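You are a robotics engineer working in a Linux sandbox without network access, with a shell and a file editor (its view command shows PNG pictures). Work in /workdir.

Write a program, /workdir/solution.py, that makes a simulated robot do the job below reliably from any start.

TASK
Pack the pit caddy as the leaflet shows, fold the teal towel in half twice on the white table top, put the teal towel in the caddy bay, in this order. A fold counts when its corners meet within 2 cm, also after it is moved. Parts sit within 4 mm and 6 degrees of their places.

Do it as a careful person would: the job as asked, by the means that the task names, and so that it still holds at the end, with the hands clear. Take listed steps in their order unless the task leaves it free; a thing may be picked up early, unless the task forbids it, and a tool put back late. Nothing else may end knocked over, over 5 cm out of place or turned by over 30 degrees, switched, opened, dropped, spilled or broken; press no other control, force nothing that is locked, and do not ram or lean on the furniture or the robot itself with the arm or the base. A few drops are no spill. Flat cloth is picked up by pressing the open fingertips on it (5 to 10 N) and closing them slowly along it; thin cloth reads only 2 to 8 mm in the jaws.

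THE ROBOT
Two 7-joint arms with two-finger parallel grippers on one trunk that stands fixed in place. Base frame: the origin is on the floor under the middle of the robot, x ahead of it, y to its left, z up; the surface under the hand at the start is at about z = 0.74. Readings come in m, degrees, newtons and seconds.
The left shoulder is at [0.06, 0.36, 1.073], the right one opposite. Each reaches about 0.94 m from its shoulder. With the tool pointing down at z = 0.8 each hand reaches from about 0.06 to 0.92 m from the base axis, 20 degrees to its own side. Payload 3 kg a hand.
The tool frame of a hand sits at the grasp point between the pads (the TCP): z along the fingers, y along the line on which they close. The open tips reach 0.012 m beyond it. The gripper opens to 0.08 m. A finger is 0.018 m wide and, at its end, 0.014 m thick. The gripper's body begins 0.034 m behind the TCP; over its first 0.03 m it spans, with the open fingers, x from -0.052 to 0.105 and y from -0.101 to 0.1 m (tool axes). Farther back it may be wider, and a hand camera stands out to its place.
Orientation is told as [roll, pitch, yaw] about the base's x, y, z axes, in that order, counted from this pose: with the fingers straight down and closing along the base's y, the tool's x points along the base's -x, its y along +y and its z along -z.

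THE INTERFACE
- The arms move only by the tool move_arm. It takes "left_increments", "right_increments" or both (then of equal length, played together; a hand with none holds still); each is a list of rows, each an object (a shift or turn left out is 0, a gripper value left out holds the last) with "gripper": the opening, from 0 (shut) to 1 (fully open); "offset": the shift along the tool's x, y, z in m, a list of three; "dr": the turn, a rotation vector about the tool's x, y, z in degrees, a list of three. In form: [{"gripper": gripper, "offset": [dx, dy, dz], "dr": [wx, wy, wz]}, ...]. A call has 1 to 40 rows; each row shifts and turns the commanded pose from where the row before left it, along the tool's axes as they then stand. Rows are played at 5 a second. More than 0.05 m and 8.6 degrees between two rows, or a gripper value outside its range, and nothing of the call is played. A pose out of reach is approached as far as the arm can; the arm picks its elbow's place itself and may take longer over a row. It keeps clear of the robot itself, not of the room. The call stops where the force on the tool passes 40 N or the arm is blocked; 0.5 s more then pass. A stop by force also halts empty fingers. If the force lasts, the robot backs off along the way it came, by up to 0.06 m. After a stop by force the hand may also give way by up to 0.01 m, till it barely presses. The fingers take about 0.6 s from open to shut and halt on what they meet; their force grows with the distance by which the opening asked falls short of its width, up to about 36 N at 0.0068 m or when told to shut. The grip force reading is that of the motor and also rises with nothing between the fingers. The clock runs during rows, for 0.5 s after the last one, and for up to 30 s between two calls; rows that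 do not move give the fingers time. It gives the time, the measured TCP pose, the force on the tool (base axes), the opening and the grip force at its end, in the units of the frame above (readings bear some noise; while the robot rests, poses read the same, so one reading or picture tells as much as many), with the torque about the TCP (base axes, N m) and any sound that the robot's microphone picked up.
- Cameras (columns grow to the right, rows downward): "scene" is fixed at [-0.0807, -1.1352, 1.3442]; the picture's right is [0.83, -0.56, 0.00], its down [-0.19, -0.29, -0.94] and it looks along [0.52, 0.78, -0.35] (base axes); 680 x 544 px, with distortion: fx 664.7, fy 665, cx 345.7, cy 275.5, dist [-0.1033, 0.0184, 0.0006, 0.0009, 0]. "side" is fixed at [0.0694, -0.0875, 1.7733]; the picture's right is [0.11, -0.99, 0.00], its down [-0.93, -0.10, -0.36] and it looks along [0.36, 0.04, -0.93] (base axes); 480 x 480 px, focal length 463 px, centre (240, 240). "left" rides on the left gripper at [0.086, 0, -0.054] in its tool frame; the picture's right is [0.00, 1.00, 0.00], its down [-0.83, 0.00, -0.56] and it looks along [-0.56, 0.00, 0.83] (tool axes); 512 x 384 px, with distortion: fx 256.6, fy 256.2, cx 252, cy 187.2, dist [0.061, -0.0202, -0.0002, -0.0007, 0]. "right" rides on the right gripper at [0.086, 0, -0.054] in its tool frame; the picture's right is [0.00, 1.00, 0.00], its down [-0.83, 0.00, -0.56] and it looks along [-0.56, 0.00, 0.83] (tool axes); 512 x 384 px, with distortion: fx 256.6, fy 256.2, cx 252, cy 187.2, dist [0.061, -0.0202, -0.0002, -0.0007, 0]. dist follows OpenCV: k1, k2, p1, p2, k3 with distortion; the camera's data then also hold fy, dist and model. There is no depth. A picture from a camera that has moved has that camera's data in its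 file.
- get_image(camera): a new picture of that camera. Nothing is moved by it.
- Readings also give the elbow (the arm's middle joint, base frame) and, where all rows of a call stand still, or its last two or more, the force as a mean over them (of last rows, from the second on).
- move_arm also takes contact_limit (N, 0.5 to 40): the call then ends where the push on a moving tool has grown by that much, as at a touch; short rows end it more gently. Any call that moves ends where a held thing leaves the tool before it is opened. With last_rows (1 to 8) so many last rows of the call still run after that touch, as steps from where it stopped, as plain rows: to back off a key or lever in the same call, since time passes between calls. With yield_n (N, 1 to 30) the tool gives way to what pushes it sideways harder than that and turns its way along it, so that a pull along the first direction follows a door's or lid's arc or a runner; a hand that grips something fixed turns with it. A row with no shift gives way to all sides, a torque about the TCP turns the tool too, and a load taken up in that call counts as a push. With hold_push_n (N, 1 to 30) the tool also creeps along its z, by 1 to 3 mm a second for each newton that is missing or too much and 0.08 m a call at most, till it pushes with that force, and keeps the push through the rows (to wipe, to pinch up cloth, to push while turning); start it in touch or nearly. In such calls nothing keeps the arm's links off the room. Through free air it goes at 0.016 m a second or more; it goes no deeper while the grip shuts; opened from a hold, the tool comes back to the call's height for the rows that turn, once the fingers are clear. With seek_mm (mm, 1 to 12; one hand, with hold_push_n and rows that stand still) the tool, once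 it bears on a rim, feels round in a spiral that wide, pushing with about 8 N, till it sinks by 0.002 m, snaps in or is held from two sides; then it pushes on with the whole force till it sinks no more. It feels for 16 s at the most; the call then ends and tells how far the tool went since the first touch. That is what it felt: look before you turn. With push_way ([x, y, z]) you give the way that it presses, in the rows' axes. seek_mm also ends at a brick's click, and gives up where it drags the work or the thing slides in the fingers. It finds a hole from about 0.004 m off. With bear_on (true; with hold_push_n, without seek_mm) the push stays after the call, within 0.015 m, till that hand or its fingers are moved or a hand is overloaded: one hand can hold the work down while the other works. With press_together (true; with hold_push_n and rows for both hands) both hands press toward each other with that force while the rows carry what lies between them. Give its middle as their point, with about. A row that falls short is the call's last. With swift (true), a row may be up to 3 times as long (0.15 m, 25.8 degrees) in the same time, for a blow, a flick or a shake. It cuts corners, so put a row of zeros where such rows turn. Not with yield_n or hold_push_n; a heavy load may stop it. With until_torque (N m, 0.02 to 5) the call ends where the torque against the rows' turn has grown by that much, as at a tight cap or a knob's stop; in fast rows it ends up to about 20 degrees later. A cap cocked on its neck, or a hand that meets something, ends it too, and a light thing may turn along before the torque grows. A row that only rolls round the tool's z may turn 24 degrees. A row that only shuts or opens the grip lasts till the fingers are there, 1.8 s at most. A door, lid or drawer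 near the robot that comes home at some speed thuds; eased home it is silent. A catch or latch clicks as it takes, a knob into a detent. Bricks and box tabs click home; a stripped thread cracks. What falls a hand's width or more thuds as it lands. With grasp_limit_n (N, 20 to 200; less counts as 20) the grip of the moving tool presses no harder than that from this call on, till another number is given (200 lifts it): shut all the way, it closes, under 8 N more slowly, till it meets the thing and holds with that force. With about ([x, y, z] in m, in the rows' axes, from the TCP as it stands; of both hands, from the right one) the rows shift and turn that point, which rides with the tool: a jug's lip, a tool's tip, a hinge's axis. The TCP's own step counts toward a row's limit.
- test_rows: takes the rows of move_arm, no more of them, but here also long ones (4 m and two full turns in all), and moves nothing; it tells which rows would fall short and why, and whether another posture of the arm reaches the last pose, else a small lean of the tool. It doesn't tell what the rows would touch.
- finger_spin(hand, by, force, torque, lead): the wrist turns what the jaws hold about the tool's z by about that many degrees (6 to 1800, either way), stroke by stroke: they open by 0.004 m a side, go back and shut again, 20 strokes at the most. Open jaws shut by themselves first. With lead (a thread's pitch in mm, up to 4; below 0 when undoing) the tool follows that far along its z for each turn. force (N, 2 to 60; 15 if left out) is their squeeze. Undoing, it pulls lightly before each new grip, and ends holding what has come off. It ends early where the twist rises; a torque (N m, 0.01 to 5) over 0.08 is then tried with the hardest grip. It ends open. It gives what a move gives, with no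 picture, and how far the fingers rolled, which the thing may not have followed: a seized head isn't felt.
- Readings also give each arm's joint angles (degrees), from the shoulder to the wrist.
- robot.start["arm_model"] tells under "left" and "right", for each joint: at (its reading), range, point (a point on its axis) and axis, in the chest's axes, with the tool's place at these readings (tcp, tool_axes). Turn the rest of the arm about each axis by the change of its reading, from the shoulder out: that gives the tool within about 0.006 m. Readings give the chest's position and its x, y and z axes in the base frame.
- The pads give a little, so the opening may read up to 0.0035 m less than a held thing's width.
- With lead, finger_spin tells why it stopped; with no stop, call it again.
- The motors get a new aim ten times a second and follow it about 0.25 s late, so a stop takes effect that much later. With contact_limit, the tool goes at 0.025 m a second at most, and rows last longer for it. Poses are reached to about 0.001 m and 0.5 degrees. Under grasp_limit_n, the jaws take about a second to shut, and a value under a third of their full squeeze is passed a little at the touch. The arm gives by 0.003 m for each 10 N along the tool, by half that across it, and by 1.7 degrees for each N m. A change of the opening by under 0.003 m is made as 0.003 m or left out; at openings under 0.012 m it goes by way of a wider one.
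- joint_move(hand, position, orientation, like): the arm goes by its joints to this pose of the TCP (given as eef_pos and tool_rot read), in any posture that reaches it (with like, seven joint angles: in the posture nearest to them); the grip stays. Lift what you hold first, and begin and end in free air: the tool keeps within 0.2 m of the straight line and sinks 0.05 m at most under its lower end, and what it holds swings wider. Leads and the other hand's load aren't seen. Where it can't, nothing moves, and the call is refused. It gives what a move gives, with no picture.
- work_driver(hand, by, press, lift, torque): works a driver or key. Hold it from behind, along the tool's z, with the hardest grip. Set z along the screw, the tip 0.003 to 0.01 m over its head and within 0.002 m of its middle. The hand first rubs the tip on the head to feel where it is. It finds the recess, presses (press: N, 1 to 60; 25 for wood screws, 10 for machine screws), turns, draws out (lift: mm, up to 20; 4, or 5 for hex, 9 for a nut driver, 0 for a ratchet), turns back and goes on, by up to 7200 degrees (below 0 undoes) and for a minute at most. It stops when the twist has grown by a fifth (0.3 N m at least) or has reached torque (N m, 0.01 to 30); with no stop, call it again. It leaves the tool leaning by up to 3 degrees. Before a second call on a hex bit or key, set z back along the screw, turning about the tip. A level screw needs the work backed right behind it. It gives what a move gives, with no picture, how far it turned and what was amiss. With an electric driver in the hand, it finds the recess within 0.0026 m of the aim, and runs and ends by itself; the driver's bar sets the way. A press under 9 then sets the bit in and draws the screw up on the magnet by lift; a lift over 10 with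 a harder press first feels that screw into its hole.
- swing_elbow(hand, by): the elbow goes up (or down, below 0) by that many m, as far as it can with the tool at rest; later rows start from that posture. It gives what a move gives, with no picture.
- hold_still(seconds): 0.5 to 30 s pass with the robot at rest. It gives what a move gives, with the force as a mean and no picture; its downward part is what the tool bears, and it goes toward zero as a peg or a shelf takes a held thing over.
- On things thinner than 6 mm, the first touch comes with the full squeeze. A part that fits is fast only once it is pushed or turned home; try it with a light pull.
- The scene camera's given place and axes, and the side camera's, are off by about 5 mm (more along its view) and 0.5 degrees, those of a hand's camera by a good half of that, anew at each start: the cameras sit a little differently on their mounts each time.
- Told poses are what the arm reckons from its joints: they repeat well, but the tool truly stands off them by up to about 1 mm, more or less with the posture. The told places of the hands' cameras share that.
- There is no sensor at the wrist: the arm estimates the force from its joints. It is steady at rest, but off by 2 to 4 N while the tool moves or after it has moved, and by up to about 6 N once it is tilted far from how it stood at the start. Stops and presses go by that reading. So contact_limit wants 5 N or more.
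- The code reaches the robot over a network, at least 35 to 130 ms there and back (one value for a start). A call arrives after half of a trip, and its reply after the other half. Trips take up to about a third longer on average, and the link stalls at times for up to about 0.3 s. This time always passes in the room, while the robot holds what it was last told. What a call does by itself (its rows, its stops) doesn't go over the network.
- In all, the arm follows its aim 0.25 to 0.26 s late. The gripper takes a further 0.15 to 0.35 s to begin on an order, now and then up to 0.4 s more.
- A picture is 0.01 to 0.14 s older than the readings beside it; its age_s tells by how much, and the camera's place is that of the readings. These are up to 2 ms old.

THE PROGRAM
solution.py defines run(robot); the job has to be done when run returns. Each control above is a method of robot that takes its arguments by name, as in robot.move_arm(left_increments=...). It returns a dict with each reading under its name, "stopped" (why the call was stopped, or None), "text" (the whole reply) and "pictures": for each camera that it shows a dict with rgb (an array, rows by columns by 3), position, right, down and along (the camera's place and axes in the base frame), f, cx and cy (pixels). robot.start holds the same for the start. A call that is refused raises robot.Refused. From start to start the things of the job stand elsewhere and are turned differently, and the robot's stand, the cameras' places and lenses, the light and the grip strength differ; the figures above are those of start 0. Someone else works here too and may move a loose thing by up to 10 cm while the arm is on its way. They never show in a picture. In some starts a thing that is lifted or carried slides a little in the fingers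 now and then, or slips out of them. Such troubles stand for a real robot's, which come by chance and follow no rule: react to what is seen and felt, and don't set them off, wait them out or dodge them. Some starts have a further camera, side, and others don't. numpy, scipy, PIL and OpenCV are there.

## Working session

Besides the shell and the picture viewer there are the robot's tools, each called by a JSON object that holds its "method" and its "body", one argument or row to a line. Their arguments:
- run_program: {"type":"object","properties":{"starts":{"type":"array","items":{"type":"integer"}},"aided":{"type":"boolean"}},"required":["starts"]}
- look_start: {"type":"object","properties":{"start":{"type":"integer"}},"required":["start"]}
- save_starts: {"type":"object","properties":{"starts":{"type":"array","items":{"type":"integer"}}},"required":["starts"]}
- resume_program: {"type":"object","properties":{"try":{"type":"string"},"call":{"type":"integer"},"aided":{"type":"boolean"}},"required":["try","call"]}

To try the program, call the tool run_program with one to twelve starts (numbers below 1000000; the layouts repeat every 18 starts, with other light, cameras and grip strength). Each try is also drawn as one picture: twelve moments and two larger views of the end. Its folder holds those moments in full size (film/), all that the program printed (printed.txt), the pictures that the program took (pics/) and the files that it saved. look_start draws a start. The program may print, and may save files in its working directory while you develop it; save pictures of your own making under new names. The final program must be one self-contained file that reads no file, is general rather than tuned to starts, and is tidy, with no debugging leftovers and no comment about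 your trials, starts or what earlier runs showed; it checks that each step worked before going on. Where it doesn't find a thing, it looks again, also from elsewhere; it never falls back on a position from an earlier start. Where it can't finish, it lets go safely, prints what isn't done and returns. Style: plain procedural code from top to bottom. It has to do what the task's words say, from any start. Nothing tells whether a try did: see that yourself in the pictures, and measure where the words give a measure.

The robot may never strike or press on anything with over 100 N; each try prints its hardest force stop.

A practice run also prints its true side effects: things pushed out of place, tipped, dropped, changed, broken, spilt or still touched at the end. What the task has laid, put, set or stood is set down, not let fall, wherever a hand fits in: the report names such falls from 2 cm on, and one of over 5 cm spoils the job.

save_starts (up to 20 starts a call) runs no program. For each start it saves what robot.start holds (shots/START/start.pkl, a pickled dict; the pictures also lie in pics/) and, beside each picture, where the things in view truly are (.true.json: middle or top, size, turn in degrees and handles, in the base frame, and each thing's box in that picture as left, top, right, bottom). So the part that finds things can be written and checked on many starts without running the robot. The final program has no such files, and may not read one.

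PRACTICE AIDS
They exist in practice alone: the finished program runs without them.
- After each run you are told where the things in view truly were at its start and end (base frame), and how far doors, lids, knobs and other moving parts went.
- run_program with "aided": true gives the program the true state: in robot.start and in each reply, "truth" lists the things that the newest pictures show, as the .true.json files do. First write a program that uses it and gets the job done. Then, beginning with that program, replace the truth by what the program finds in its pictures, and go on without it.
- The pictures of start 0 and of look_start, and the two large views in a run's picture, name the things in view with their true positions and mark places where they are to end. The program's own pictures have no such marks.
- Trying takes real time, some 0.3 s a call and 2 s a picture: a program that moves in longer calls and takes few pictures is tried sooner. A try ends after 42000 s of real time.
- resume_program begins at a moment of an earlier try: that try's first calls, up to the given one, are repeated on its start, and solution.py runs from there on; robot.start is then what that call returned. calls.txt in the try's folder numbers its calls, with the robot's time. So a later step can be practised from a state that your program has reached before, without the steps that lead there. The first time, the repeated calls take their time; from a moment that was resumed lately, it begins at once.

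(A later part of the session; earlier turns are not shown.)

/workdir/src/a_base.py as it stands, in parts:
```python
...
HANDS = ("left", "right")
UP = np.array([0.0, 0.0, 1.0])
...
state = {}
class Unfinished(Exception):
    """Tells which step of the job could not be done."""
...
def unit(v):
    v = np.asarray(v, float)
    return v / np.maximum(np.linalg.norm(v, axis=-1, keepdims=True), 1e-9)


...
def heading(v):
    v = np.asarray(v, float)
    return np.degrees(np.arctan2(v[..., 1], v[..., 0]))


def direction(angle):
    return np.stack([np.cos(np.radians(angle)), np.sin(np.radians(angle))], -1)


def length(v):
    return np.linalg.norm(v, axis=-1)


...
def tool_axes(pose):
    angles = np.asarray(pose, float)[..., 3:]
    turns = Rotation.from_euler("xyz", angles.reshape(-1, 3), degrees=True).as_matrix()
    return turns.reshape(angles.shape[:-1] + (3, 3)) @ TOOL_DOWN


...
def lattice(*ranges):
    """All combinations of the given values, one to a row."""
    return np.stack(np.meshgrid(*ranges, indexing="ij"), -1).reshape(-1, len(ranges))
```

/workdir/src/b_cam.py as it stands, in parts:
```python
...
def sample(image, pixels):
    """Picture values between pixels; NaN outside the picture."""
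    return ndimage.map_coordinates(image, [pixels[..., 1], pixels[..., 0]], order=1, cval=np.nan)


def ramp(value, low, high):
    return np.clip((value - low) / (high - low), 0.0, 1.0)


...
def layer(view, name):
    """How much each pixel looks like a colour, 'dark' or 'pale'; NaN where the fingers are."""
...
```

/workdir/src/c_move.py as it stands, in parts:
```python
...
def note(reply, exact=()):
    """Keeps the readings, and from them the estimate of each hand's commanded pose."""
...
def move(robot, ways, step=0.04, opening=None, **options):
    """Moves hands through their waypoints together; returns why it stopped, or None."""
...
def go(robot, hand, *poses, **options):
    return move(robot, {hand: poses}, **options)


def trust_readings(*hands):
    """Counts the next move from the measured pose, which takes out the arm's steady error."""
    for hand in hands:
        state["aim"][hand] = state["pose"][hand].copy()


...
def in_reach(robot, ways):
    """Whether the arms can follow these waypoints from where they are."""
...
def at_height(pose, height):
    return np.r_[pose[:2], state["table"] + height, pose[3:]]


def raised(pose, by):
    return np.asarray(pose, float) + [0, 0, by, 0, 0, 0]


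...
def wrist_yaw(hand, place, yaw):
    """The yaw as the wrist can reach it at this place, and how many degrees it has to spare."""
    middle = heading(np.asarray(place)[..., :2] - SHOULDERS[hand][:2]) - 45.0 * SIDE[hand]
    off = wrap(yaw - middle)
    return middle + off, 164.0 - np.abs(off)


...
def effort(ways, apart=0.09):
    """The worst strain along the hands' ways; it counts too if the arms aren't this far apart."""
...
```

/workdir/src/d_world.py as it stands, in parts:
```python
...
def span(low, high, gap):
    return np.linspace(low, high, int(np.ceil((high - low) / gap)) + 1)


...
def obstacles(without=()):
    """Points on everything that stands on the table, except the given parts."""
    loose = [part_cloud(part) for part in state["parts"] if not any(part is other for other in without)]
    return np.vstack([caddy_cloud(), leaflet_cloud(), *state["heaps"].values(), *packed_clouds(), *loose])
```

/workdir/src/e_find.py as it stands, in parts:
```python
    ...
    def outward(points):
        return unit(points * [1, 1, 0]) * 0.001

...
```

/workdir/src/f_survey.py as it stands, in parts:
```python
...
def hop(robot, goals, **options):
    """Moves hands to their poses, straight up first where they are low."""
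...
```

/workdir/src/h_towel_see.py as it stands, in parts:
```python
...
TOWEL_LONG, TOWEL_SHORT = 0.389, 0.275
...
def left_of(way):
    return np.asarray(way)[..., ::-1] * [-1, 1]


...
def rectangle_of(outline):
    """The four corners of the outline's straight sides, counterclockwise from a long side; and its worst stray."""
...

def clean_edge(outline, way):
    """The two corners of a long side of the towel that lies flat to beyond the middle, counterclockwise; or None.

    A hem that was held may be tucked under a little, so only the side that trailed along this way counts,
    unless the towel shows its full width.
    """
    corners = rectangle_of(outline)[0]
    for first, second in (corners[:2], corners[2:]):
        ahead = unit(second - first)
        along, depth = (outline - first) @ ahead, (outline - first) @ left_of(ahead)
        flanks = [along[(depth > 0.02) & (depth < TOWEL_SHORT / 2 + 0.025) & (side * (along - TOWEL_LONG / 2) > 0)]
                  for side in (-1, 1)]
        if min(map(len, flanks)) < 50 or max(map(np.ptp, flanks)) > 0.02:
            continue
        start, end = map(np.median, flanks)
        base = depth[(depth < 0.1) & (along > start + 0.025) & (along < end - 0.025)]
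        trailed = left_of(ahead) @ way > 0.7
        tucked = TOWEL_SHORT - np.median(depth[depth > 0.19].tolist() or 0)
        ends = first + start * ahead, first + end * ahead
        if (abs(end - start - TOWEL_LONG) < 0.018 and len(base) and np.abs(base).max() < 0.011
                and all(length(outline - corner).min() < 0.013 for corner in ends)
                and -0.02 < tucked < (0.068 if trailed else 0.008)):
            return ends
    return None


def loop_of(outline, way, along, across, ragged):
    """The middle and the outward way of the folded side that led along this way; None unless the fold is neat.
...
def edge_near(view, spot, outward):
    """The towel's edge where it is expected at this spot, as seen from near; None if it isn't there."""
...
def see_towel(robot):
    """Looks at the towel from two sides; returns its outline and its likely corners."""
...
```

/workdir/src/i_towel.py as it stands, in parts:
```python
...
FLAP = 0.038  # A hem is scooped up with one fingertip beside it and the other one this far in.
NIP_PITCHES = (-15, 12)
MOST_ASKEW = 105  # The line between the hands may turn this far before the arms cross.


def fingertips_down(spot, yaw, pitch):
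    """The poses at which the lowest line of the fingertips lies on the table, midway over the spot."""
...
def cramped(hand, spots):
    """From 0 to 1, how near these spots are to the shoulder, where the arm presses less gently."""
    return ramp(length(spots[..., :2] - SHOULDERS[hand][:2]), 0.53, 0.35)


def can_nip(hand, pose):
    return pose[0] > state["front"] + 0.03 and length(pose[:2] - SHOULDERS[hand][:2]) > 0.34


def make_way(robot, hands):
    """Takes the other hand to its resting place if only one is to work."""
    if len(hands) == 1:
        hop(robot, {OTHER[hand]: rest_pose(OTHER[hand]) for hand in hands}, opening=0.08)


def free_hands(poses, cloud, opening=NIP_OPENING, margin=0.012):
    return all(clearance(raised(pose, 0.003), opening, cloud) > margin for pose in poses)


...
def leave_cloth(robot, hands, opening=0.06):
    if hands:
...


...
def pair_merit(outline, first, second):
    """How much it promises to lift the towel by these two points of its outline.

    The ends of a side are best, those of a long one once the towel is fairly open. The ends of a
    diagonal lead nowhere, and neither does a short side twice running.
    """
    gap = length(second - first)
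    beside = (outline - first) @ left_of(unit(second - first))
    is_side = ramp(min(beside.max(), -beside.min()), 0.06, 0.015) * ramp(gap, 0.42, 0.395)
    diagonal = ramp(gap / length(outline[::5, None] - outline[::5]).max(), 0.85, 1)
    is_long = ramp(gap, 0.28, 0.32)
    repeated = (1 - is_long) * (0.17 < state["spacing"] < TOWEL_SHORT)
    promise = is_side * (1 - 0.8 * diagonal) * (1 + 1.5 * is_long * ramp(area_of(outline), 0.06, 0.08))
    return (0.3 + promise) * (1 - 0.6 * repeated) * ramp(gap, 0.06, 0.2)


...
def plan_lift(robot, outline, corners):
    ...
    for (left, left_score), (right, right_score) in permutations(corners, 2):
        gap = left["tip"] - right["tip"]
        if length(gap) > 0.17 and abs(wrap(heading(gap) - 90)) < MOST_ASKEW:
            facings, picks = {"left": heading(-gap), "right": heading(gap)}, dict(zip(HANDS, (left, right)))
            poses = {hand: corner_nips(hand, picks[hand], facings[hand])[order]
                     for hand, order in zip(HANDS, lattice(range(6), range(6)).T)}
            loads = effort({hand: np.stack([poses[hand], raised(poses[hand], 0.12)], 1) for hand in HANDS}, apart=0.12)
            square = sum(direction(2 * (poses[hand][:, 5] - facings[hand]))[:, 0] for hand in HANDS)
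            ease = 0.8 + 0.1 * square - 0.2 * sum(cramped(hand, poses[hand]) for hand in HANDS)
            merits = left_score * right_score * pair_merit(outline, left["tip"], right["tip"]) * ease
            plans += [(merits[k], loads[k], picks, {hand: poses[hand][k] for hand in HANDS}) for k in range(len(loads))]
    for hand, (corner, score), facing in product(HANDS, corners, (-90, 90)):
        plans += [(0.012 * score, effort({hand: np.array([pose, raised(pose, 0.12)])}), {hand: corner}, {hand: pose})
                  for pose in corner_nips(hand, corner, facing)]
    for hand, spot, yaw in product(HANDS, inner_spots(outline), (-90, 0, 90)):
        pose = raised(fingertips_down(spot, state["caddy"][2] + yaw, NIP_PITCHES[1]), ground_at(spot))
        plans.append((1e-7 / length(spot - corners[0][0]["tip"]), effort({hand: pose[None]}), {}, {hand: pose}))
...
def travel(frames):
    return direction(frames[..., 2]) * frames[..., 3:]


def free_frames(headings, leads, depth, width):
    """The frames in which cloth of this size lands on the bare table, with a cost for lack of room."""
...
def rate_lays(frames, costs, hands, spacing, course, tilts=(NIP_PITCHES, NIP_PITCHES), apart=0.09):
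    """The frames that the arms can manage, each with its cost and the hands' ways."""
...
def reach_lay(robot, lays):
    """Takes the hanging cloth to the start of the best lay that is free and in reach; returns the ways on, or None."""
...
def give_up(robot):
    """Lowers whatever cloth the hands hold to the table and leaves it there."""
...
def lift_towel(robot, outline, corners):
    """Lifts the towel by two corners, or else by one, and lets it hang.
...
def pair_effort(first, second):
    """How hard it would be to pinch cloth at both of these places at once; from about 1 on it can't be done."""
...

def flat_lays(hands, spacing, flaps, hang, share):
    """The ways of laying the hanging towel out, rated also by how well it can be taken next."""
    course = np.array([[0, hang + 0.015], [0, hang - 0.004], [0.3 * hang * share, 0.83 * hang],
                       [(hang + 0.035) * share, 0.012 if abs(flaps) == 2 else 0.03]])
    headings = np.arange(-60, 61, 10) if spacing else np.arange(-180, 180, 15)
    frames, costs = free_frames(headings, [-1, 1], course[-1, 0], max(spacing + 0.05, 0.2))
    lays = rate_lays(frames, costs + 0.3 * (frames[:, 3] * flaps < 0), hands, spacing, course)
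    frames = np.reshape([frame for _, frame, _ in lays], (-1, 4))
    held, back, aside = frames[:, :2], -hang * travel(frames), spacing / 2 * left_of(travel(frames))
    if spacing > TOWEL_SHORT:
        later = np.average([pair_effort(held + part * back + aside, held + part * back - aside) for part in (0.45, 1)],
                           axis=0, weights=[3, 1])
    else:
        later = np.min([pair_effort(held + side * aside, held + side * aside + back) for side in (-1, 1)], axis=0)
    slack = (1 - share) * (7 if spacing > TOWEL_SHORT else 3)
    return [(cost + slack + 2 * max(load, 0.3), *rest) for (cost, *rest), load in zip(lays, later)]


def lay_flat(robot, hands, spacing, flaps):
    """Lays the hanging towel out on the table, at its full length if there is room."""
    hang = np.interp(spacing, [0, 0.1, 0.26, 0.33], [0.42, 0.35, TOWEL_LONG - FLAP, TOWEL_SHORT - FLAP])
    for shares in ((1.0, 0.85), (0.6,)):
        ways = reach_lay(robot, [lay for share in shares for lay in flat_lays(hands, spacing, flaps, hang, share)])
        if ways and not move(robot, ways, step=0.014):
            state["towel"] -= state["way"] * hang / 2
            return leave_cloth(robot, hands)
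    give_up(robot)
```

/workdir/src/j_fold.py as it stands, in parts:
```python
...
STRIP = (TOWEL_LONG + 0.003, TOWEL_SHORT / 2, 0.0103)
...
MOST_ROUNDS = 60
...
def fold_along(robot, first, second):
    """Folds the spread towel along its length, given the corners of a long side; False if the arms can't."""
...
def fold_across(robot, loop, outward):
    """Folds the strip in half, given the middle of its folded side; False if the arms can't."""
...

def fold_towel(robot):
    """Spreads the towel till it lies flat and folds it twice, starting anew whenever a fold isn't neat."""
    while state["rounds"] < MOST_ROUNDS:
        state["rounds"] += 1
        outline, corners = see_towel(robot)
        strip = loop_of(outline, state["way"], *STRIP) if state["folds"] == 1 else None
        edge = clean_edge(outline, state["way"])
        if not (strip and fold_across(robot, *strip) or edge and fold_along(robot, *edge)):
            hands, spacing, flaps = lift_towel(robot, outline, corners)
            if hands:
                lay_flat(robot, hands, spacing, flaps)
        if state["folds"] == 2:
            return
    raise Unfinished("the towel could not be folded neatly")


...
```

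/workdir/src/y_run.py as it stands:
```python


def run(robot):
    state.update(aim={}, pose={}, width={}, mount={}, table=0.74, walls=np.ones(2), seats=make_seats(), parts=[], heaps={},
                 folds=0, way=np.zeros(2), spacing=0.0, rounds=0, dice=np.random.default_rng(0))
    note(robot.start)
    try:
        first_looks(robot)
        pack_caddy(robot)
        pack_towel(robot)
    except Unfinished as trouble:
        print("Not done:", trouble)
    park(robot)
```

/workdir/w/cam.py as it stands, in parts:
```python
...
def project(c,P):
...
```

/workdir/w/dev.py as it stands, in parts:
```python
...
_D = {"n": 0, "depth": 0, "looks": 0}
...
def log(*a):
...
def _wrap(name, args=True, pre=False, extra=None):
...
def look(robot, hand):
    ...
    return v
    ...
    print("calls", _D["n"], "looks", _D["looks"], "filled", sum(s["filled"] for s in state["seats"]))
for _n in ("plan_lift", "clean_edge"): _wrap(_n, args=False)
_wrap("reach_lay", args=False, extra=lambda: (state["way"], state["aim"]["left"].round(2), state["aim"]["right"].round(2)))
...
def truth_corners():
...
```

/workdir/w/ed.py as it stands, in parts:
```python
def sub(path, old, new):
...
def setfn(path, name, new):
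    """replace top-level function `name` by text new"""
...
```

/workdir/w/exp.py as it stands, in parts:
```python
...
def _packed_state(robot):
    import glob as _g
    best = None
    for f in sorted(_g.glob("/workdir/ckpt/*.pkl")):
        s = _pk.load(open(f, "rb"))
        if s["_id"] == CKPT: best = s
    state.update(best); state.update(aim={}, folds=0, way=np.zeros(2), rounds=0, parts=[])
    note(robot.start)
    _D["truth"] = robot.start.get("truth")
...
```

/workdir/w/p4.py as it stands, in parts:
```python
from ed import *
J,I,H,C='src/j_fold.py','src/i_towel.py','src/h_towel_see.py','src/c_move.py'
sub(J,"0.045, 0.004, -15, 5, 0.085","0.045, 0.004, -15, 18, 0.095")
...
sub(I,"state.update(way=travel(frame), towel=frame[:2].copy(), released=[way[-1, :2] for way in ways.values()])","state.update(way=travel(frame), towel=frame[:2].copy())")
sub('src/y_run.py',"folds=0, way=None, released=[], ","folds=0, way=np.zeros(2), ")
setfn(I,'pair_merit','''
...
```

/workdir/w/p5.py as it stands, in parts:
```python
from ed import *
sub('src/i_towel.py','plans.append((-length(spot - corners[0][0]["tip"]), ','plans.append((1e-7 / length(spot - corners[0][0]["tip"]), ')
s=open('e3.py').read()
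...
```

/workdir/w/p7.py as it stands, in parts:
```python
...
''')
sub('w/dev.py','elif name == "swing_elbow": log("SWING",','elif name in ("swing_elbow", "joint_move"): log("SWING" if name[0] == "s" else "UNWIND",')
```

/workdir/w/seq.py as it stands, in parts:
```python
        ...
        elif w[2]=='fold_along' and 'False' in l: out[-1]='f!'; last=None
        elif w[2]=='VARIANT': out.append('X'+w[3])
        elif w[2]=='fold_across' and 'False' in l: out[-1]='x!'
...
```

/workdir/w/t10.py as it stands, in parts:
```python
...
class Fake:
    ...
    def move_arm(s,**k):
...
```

```bash
cd /workdir/w; cat > p6.py <<'E'
from ed import *
import re
J,I,H,C='src/j_fold.py','src/i_towel.py','src/h_towel_see.py','src/c_move.py'
setfn(H,'clean_edge','''
def free_hems(outline, way):
    """The long hems that lie straight at their full length, each as its two ends, counterclockwise.

    A side that was held may be folded in, so only the one that trailed along this way counts,
    unless the towel shows its full width. The corners themselves may be curled.
    """
    corners, hems = rectangle_of(outline)[0], []
    for first, second in (corners[:2], corners[2:]):
        ahead = unit(second - first)
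        along, depth = (outline - first) @ ahead, (outline - first) @ left_of(ahead)
        flanks = [along[(depth > 0.03) & (depth < 0.09) & (side * (along - TOWEL_LONG / 2) > 0)] for side in (-1, 1)]
        if min(map(len, flanks)) < 20 or max(map(np.ptp, flanks)) > 0.02:
            continue
        start, end = map(np.median, flanks)
        base = depth[(depth < 0.1) & (along > start + 0.045) & (along < end - 0.045)]
        tucked = TOWEL_SHORT - np.median(depth[depth > 0.16].tolist() or 0)
        if (abs(end - start - TOWEL_LONG) < 0.018 and len(base) and np.abs(base).max() < 0.013
                and -0.02 < tucked < (0.1 if left_of(ahead) @ way > 0.7 else 0.022)):
            hems.append(first + np.outer([start, end], ahead))
    return hems


def hem_corners(outline, hem):
    """The hem's ends as corners to scoop it up by, moved along it to where it isn't curled."""
    ahead = unit(hem[1] - hem[0])
    along = (outline[np.abs((outline - hem[0]) @ left_of(ahead)) < 0.005] - hem[0]) @ ahead
    tips = hem[0] + np.outer(np.clip([along.min(), along.max()], 0, length(hem[1] - hem[0])), ahead)
    return [{"tip": tip, "inward": unit(left_of(ahead) + side * ahead), "square": True, "flat": True, "score": 3.0}
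            for tip, side in zip(tips, (1, -1))]


def tip_near(view, tip, outward):
    """Where the hems meet at this corner, as seen from near, and how far the cloth falls short of that."""
    sides = direction(heading(outward) + np.array([-45, 45]))
    edges = [edge_near(view, tip - 0.055 * other, side) for side, other in zip(sides, sides[::-1])]
    tip = tip + sum(side * ((edge - tip) @ side) for side, edge in zip(sides, edges) if edge is not None)
    short, aside = lattice(span(-0.005, 0.04, 0.0005), span(-0.02, 0.02, 0.001)).T
    points = np.c_[tip - np.outer(short, outward) + np.outer(aside, left_of(outward)), 0 * short + state["table"] + 0.003]
    teal = np.nan_to_num(sample(layer(view, "teal"), project(view, points))) > 0.45
    return tip, short[teal].min(initial=0.04)
''')
setfn(I,'flat_lays','''
def flat_lays(hands, spacing, flaps, hang, share):
    """The ways of laying the hanging towel out, rated also by how well it can be taken next.

    Its lower end meets the table at a slant, so that it trails and isn't folded under.
    """
    course = np.array([[0, hang + 0.03], [0.08, hang - 0.02], [(hang + 0.05) * share, 0.012 if abs(flaps) == 2 else 0.03]])
    headings = np.arange(-60, 61, 10) if spacing else np.arange(-180, 180, 15)
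    frames, costs = free_frames(headings, [-1, 1], course[-1, 0] - 0.03, max(spacing + 0.05, 0.2))
    lays = rate_lays(frames, costs + 0.3 * flaps ** 2 * (frames[:, 3] * flaps < 0), hands, spacing, course)
    frames = np.reshape([frame for _, frame, _ in lays], (-1, 4))
    held, back, aside = frames[:, :2], -hang * travel(frames), spacing / 2 * left_of(travel(frames))
    if spacing > TOWEL_SHORT:
        later = np.mean([pair_effort(held + part * back + aside, held + part * back - aside) for part in (0.45, 1)], axis=0)
    else:
        later = np.min([pair_effort(held + side * aside, held + side * aside + back) for side in (-1, 1)], axis=0)
    slack = (1 - share) * (14 if spacing > TOWEL_SHORT else 3)
    return [(cost + slack + 2 * max(load, 0.3), *rest) for (cost, *rest), load in zip(lays, later)]
''')
setfn(I,'lay_flat','''
def lay_flat(robot, hands, spacing, flaps, turn_over):
    """Lays the hanging towel out, at its full length if there is room, and if it can with the side up that is asked."""
    hang = np.interp(spacing, [0, 0.1, 0.24, 0.35], [0.42, 0.36, 0.36, 0.24 if abs(flaps) == 2 else 0.255])
    for shares in ((1.0, 0.85), (0.6,)):
        ways = reach_lay(robot, [lay for share in shares
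                                 for lay in flat_lays(hands, spacing, -flaps if turn_over else flaps, hang, share)])
        if ways and not move(robot, ways, step=0.014):
            gap = (state["aim"]["right"] - state["aim"]["left"])[:2]
            state.update(towel=state["towel"] - state["way"] * hang / 2, turned=flaps * (left_of(gap) @ state["way"]) < 0)
            return unroll_hem(robot) if state["turned"] and abs(flaps) == 2 else leave_cloth(robot, hands)
    give_up(robot)


def unroll_hem(robot):
    """Lets go of a hem that curls back over the towel, and brushes it open with the fingers behind it."""
    note(robot.move_arm(**{hand + "_increments": [{"gripper": 0.3}] for hand in HANDS}))
    ways = {hand: state["aim"][hand] + np.outer([0, 0.055], np.r_[state["way"], 0, 0, 0, 0]) - 0.007 * np.eye(6)[2]
            for hand in HANDS}
    if free_hands([way[-1] for way in ways.values()], obstacles(), 0.024):
        move(robot, ways, step=0.008)
    move(robot, {hand: [raised(state["aim"][hand], 0.06)] for hand in HANDS}, step=0.02)


def stroke(robot, hand, pose, outward):
    """Presses the shut fingertips on the cloth and opens them: one holds it, the other strokes it outward."""
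    side = np.sign(tool_axes(pose)[:2, 1] @ outward)
    pose = pose + [0, 0, 0, 0.8 * side, 0, 0]
    if not go(robot, hand, raised(pose, 0.04), opening=0, step=0.02):
        trust_readings(hand)
        go(robot, hand, raised(pose, 0.006), contact_limit=8)
        rows = [{"gripper": part, "offset": [0, float(side * 0.0045), 0]} for part in np.linspace(0, 1, 10)[1:].tolist()]
        note(robot.move_arm(**{hand + "_increments": [{}] * 4 + rows + [{}]}, hold_push_n=5,
                            push_way=(-UP @ tool_axes(pose)).tolist()), exact=[hand])


def smooth_corner(robot, tip, outward):
    """Strokes a corner of the towel flat; returns whether it then lies there in full."""
    def course(pose):
        return pose + np.r_[tip - 0.065 * outward, 0, 0, 0, 0], pose + np.r_[tip - 0.005 * outward, 0.09, 0, 0, 0]

    options = [(hand, fingertips_down([0, 0], wrist_yaw(hand, tip, heading(outward) + side)[0], pitch))
               for hand, side, pitch in product(HANDS, (-90, 90), (0, -8, 8))]
    loads = [max(effort({hand: np.array(course(pose))}), 0.5) + 0.3 * cramped(hand, tip) + 0.03 * abs(pose[4])
             + 0.001 * abs(pose[5]) for hand, pose in options]
    for hand, pose in (options[k] for k in np.argsort(loads) if loads[k] < 1.7):
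        press, hover = course(pose)
        if can_nip(hand, press) and free_hands([press, at_height(hover, 0.016)], obstacles(), 0.03):
            make_way(robot, [hand])
            if in_reach(robot, {hand: [raised(hover, 0.1), hover, raised(press, 0.003)]}):
                break
    else:
        return None
    hop(robot, {hand: raised(hover, 0.1)})
    for _ in range(3):
        stroke(robot, hand, course(pose)[0], outward)
        hop(robot, {hand: course(pose)[1]}, opening=0.08)
        tip, short = tip_near(look(robot, hand), tip, outward)
        if short < NEAT_TIP:
            return True
    return False
''')
sub(I,"NIP_PITCHES = (-15, 12)\n","NIP_PITCHES = (-15, 12)\nNEAT_TIP = 0.006  # A corner that falls short by more than this is curled or folded in.\n")
sub(I,"ease = 0.8 + 0.1 * square - 0.2 * sum(cramped(hand, poses[hand]) for hand in HANDS)","ease = (0.66 + 0.17 * square) * (1 - 0.2 * sum(cramped(hand, poses[hand]) for hand in HANDS))")
sub(I,'''    is_long = ramp(gap, 0.28, 0.32)
    repeated = (1 - is_long) * (0.17 < state["spacing"] < TOWEL_SHORT)
''','''    is_long = ramp(gap, 0.28, 0.32)
    repeated = gap < TOWEL_LONG - 0.02 and -0.01 < gap - state["spacing"] < 0.06
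''')
sub(I,"return (0.3 + promise) * (1 - 0.6 * repeated)","return (0.3 + promise) * (1 - 0.65 * repeated)")
sub(I,"diagonal lead nowhere, and neither does a short side twice running.","diagonal lead nowhere, and neither does the same span twice running, unless it is a whole long side.")
setfn(J,'fold_towel','''
def smooth_towel(robot, outline, hems):
    """Strokes the four corners of the spread towel flat; returns how many of each hem's lie there in full."""
    neat = [0, 0]
    for k, end in sorted(product((0, 1), (0, 1)), key=lambda index: hems[index[0]][index[1], 1]):
        tip, ahead = hems[k][end], unit(hems[k][1] - hems[k][0])
        done = smooth_corner(robot, tip, unit(ahead * (2 * end - 1) - left_of(ahead)))
        neat[k] += length(outline - tip).min() < NEAT_TIP + 0.002 if done is None else done
    return neat


def fold_towel(robot):
    """Spreads the towel till it lies flat and folds it twice, starting anew whenever a fold isn't neat."""
    while state["rounds"] < MOST_ROUNDS:
        state["rounds"] += 1
        outline, corners = see_towel(robot)
        strip = loop_of(outline, state["way"], *STRIP) if state["folds"] == 1 else None
        hems, flat = free_hems(outline, state["way"]), False
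        if len(hems) == 2:
            flat = sum(smooth_towel(robot, outline, hems)) == 4
            outline, corners = see_towel(robot)
            hems, state["turned"] = free_hems(outline, state["way"]), False
        if not (strip and fold_across(robot, *strip) or flat and hems and fold_along(robot, *hems[0])):
            corners = [corner for hem in hems for corner in hem_corners(outline, hem)] + corners
            hands, spacing, flaps = lift_towel(robot, outline, corners)
            if hands:
                lay_flat(robot, hands, spacing, flaps, turn_over=not state["turned"])
        if state["folds"] == 2:
            return
    raise Unfinished("the towel could not be folded neatly")
''')
sub('src/y_run.py',"folds=0, way","folds=0, turned=False, way")
sub('w/dev.py','("plan_lift", "clean_edge")','("plan_lift", "free_hems", "tip_near")')
s=open('dev.py').read()+'''
_wrap("smooth_corner", pre=True); _wrap("smooth_towel", args=False, pre=True)
_tn = tip_near
def tip_near(v, tip, outward):
    r = _tn(v, tip, outward); c = truth_corners(); u = project(v, np.array([[*(r[0] - .025 * outward), .745]]))[0]
    im = cv2.resize(cv2.getRectSubPix(np.ascontiguousarray(v["raw"][:, :, ::-1]), (160, 160), (float(u[0]), float(u[1]))), None, fx=1.5, fy=1.5, interpolation=cv2.INTER_CUBIC); t = "%.1f" % (r[1] * 1000)
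    if c is not None:
        p = c[length(c[:, :2] - r[0]).argmin()]; log("TIP", round(r[1] * 1000, 1), round(length(p[:2] - r[0]) * 1000), round((p[2] - .74) * 1000)); t += " d%.0f z%.0f" % (length(p[:2] - r[0]) * 1000, (p[2] - .74) * 1000)
        cv2.circle(im, tuple(np.int32(np.clip((project(v, p[None])[0] - u + 80) * 1.5, -9, 999)).tolist()), 2, (255, 0, 255), -1)
    cv2.putText(im, "%d %s" % (_D["n"], t), (4, 232), 0, .5, (0, 0, 255), 1); cv2.imwrite("t%04d.png" % _D["n"], im); return r
'''
open('dev.py','w').write(s)
sub('w/seq.py',"        elif w[2]=='VARIANT': out.append('X'+w[3])","""        elif w[2]=='>' and w[3]=='fold_across': out.append('X')
        elif w[2]=='>' and w[3]=='smooth_towel': out.append('S')
        elif w[2]=='smooth_corner': out[-1]+={'True':'+','False':'-','None':'?'}[w[4]]
        elif w[2]=='free_hems' and l.count('[[')>0 and not(out and out[-1][0]=='S'): out.append('h')""")
E
python3 p6.py; cat > e1.py <<'E'
CKPT = 197
def experiment(robot):
    state.update(way=state["_way"], turned=False, rounds=MOST_ROUNDS - 6)
    with suppress(Unfinished): fold_towel(robot)
    see_towel(robot)
E
cd ..; ./build.sh w/dev.py w/exp.py w/e4.py w/e1.py
```

```text
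dup []
undefined set() shadow {('sight_lines', 'flat'), ('finger_mask', 'block'), ('project', 'flat'), ('fold_towel', 'flat'), ('likeness', 'product'), ('add', 'shift'), ('fill_seat', 'lift'), ('straight_run', 'run'), ('seat_goal', 'lift')}
unused ['on_level'] long lines 17
2575 solution.py
```

{"method": "resume_program", "body": {
  "try": "097_start52",
  "call": 539,
  "aided": true
}}

```text
start 52: the program ran to its end; ended at 1260 s after 248 calls; force stops 0; side effects: none; picture: runs/099_start52/film.png
truly, at the start (base frame, m): white dish wheel middle [0.381, 0.164, 0.752], turned 51.0 degrees; white dish wheel middle [0.468, 0.181, 0.752], turned -97.0 degrees; white dish wheel middle [0.568, 0.176, 0.752], turned -163.0 degrees; white dish wheel middle [0.666, 0.168, 0.752], turned 26.0 degrees; red oil bottle middle [0.467, -0.008, 0.784], turned -176.0 degrees; yellow oil bottle middle [0.66, 0.095, 0.784], turned 17.0 degrees; green oil bottle middle [0.604, 0.009, 0.784], turned -75.0 degrees; purple oil bottle middle [0.413, -0.032, 0.784], turned -103.0 degrees; short race pack middle [0.44, 0.075, 0.788], turned 119.0 degrees; short race pack middle [0.525, 0.058, 0.788], turned 79.0 degrees; teal towel middle [0.783, -0.042, 0.767], its own corners [[0.753, 0.011, 0.741], [0.677, -0.084, 0.747], [0.868, -0.072, 0.741], [0.831, 0.07, 0.745]], 19% lying open; white table top top [0.65, -0.05, 0.74], turned -90.0 degrees; caddy bay top [0.458, 0.38, 0.744], turned -90.0 degrees; pit caddy middle [0.51, 0.38, 0.799], turned -90.0 degrees; yellow club t-shirt middle [0.525, -0.408, 0.776], its own corners (two of the hem, then the upper outer ends) [[0.446, -0.408, 0.742], [0.517, -0.397, 0.742], [0.572, -0.5, 0.741], [0.47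, -0.325, 0.741]], the middle of its top edge [0.606, -0.42, 0.745], 19% lying open; leaflet middle [0.834, 0.378, 0.873], turned -89.0 degrees
truly, at the end (base frame, m): white dish wheel middle [0.602, 0.469, 0.756], turned 121.0 degrees; white dish wheel middle [0.602, 0.469, 0.831], turned -106.0 degrees; white dish wheel middle [0.602, 0.469, 0.806], turned -42.0 degrees; white dish wheel middle [0.602, 0.47, 0.781], turned 176.0 degrees; red oil bottle middle [0.577, 0.408, 0.788], turned -116.0 degrees; yellow oil bottle middle [0.629, 0.409, 0.788], turned -42.0 degrees; green oil bottle middle [0.578, 0.278, 0.788], turned -44.0 degrees; purple oil bottle middle [0.629, 0.279, 0.788], turned -132.0 degrees; short race pack middle [0.604, 0.365, 0.792], turned 90.0 degrees; short race pack middle [0.604, 0.323, 0.792], turned 91.0 degrees; teal towel middle [0.521, -0.035, 0.742], its own corners [[0.632, -0.245, 0.741], [0.382, -0.204, 0.744], [0.403, 0.169, 0.744], [0.668, 0.147, 0.753]], 94% lying open; white table top top [0.65, -0.05, 0.74], turned -90.0 degrees; caddy bay top [0.457, 0.38, 0.744], turned -90.0 degrees; yellow club t-shirt middle [0.525, -0.408, 0.776], its own corners (two of the hem, then the upper outer ends) [[0.446, -0.408, 0.742], [0.517, -0.397, 0.742], [0.572, -0.5, 0.741], [0.47, -0.325, 0.741]], the middle of its top edge [0.606, -0.42, 0.745], 19% lying open; pit caddy middle [0.509, 0.38, 0.799], turned -90.0 degrees
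```

```bash
cd /workdir; cd w; python3 seq.py 099; grep TIP ../runs/099_start52/log.txt | head -40; ls ../runs/099_start52 | head -50; wc -l ../src/*.py
```

```text
099_start52 25 h S?+-+ 45 19 34 37 h 34
  44  895.4   TIP -5 59 17
  55  914.9   TIP 40 56 4
  61  923.9   TIP 40 55 4
  67  932.9   TIP 40 54 5
  77  948.4   TIP 22.5 71 9
  83  957.6   TIP -5 80 8
calls.txt
film
film.png
log.txt
looks.pkl
pics
printed.txt
s01_see.png
s02_see.png
s03_see.png
s04_see.png
s05_see.png
s06_see.png
s07_see.png
s08_see.png
s09_see.png
solution.py
state.pkl
t0044.png
t0055.png
t0061.png
t0067.png
t0077.png
t0083.png
    80 ../src/a_base.py
   201 ../src/b_cam.py
   195 ../src/c_move.py
   100 ../src/d_world.py
   280 ../src/e_find.py
   131 ../src/f_survey.py
   349 ../src/g_pack.py
   249 ../src/h_towel_see.py
   414 ../src/i_towel.py
   267 ../src/j_fold.py
    13 ../src/y_run.py
  2279 total
```

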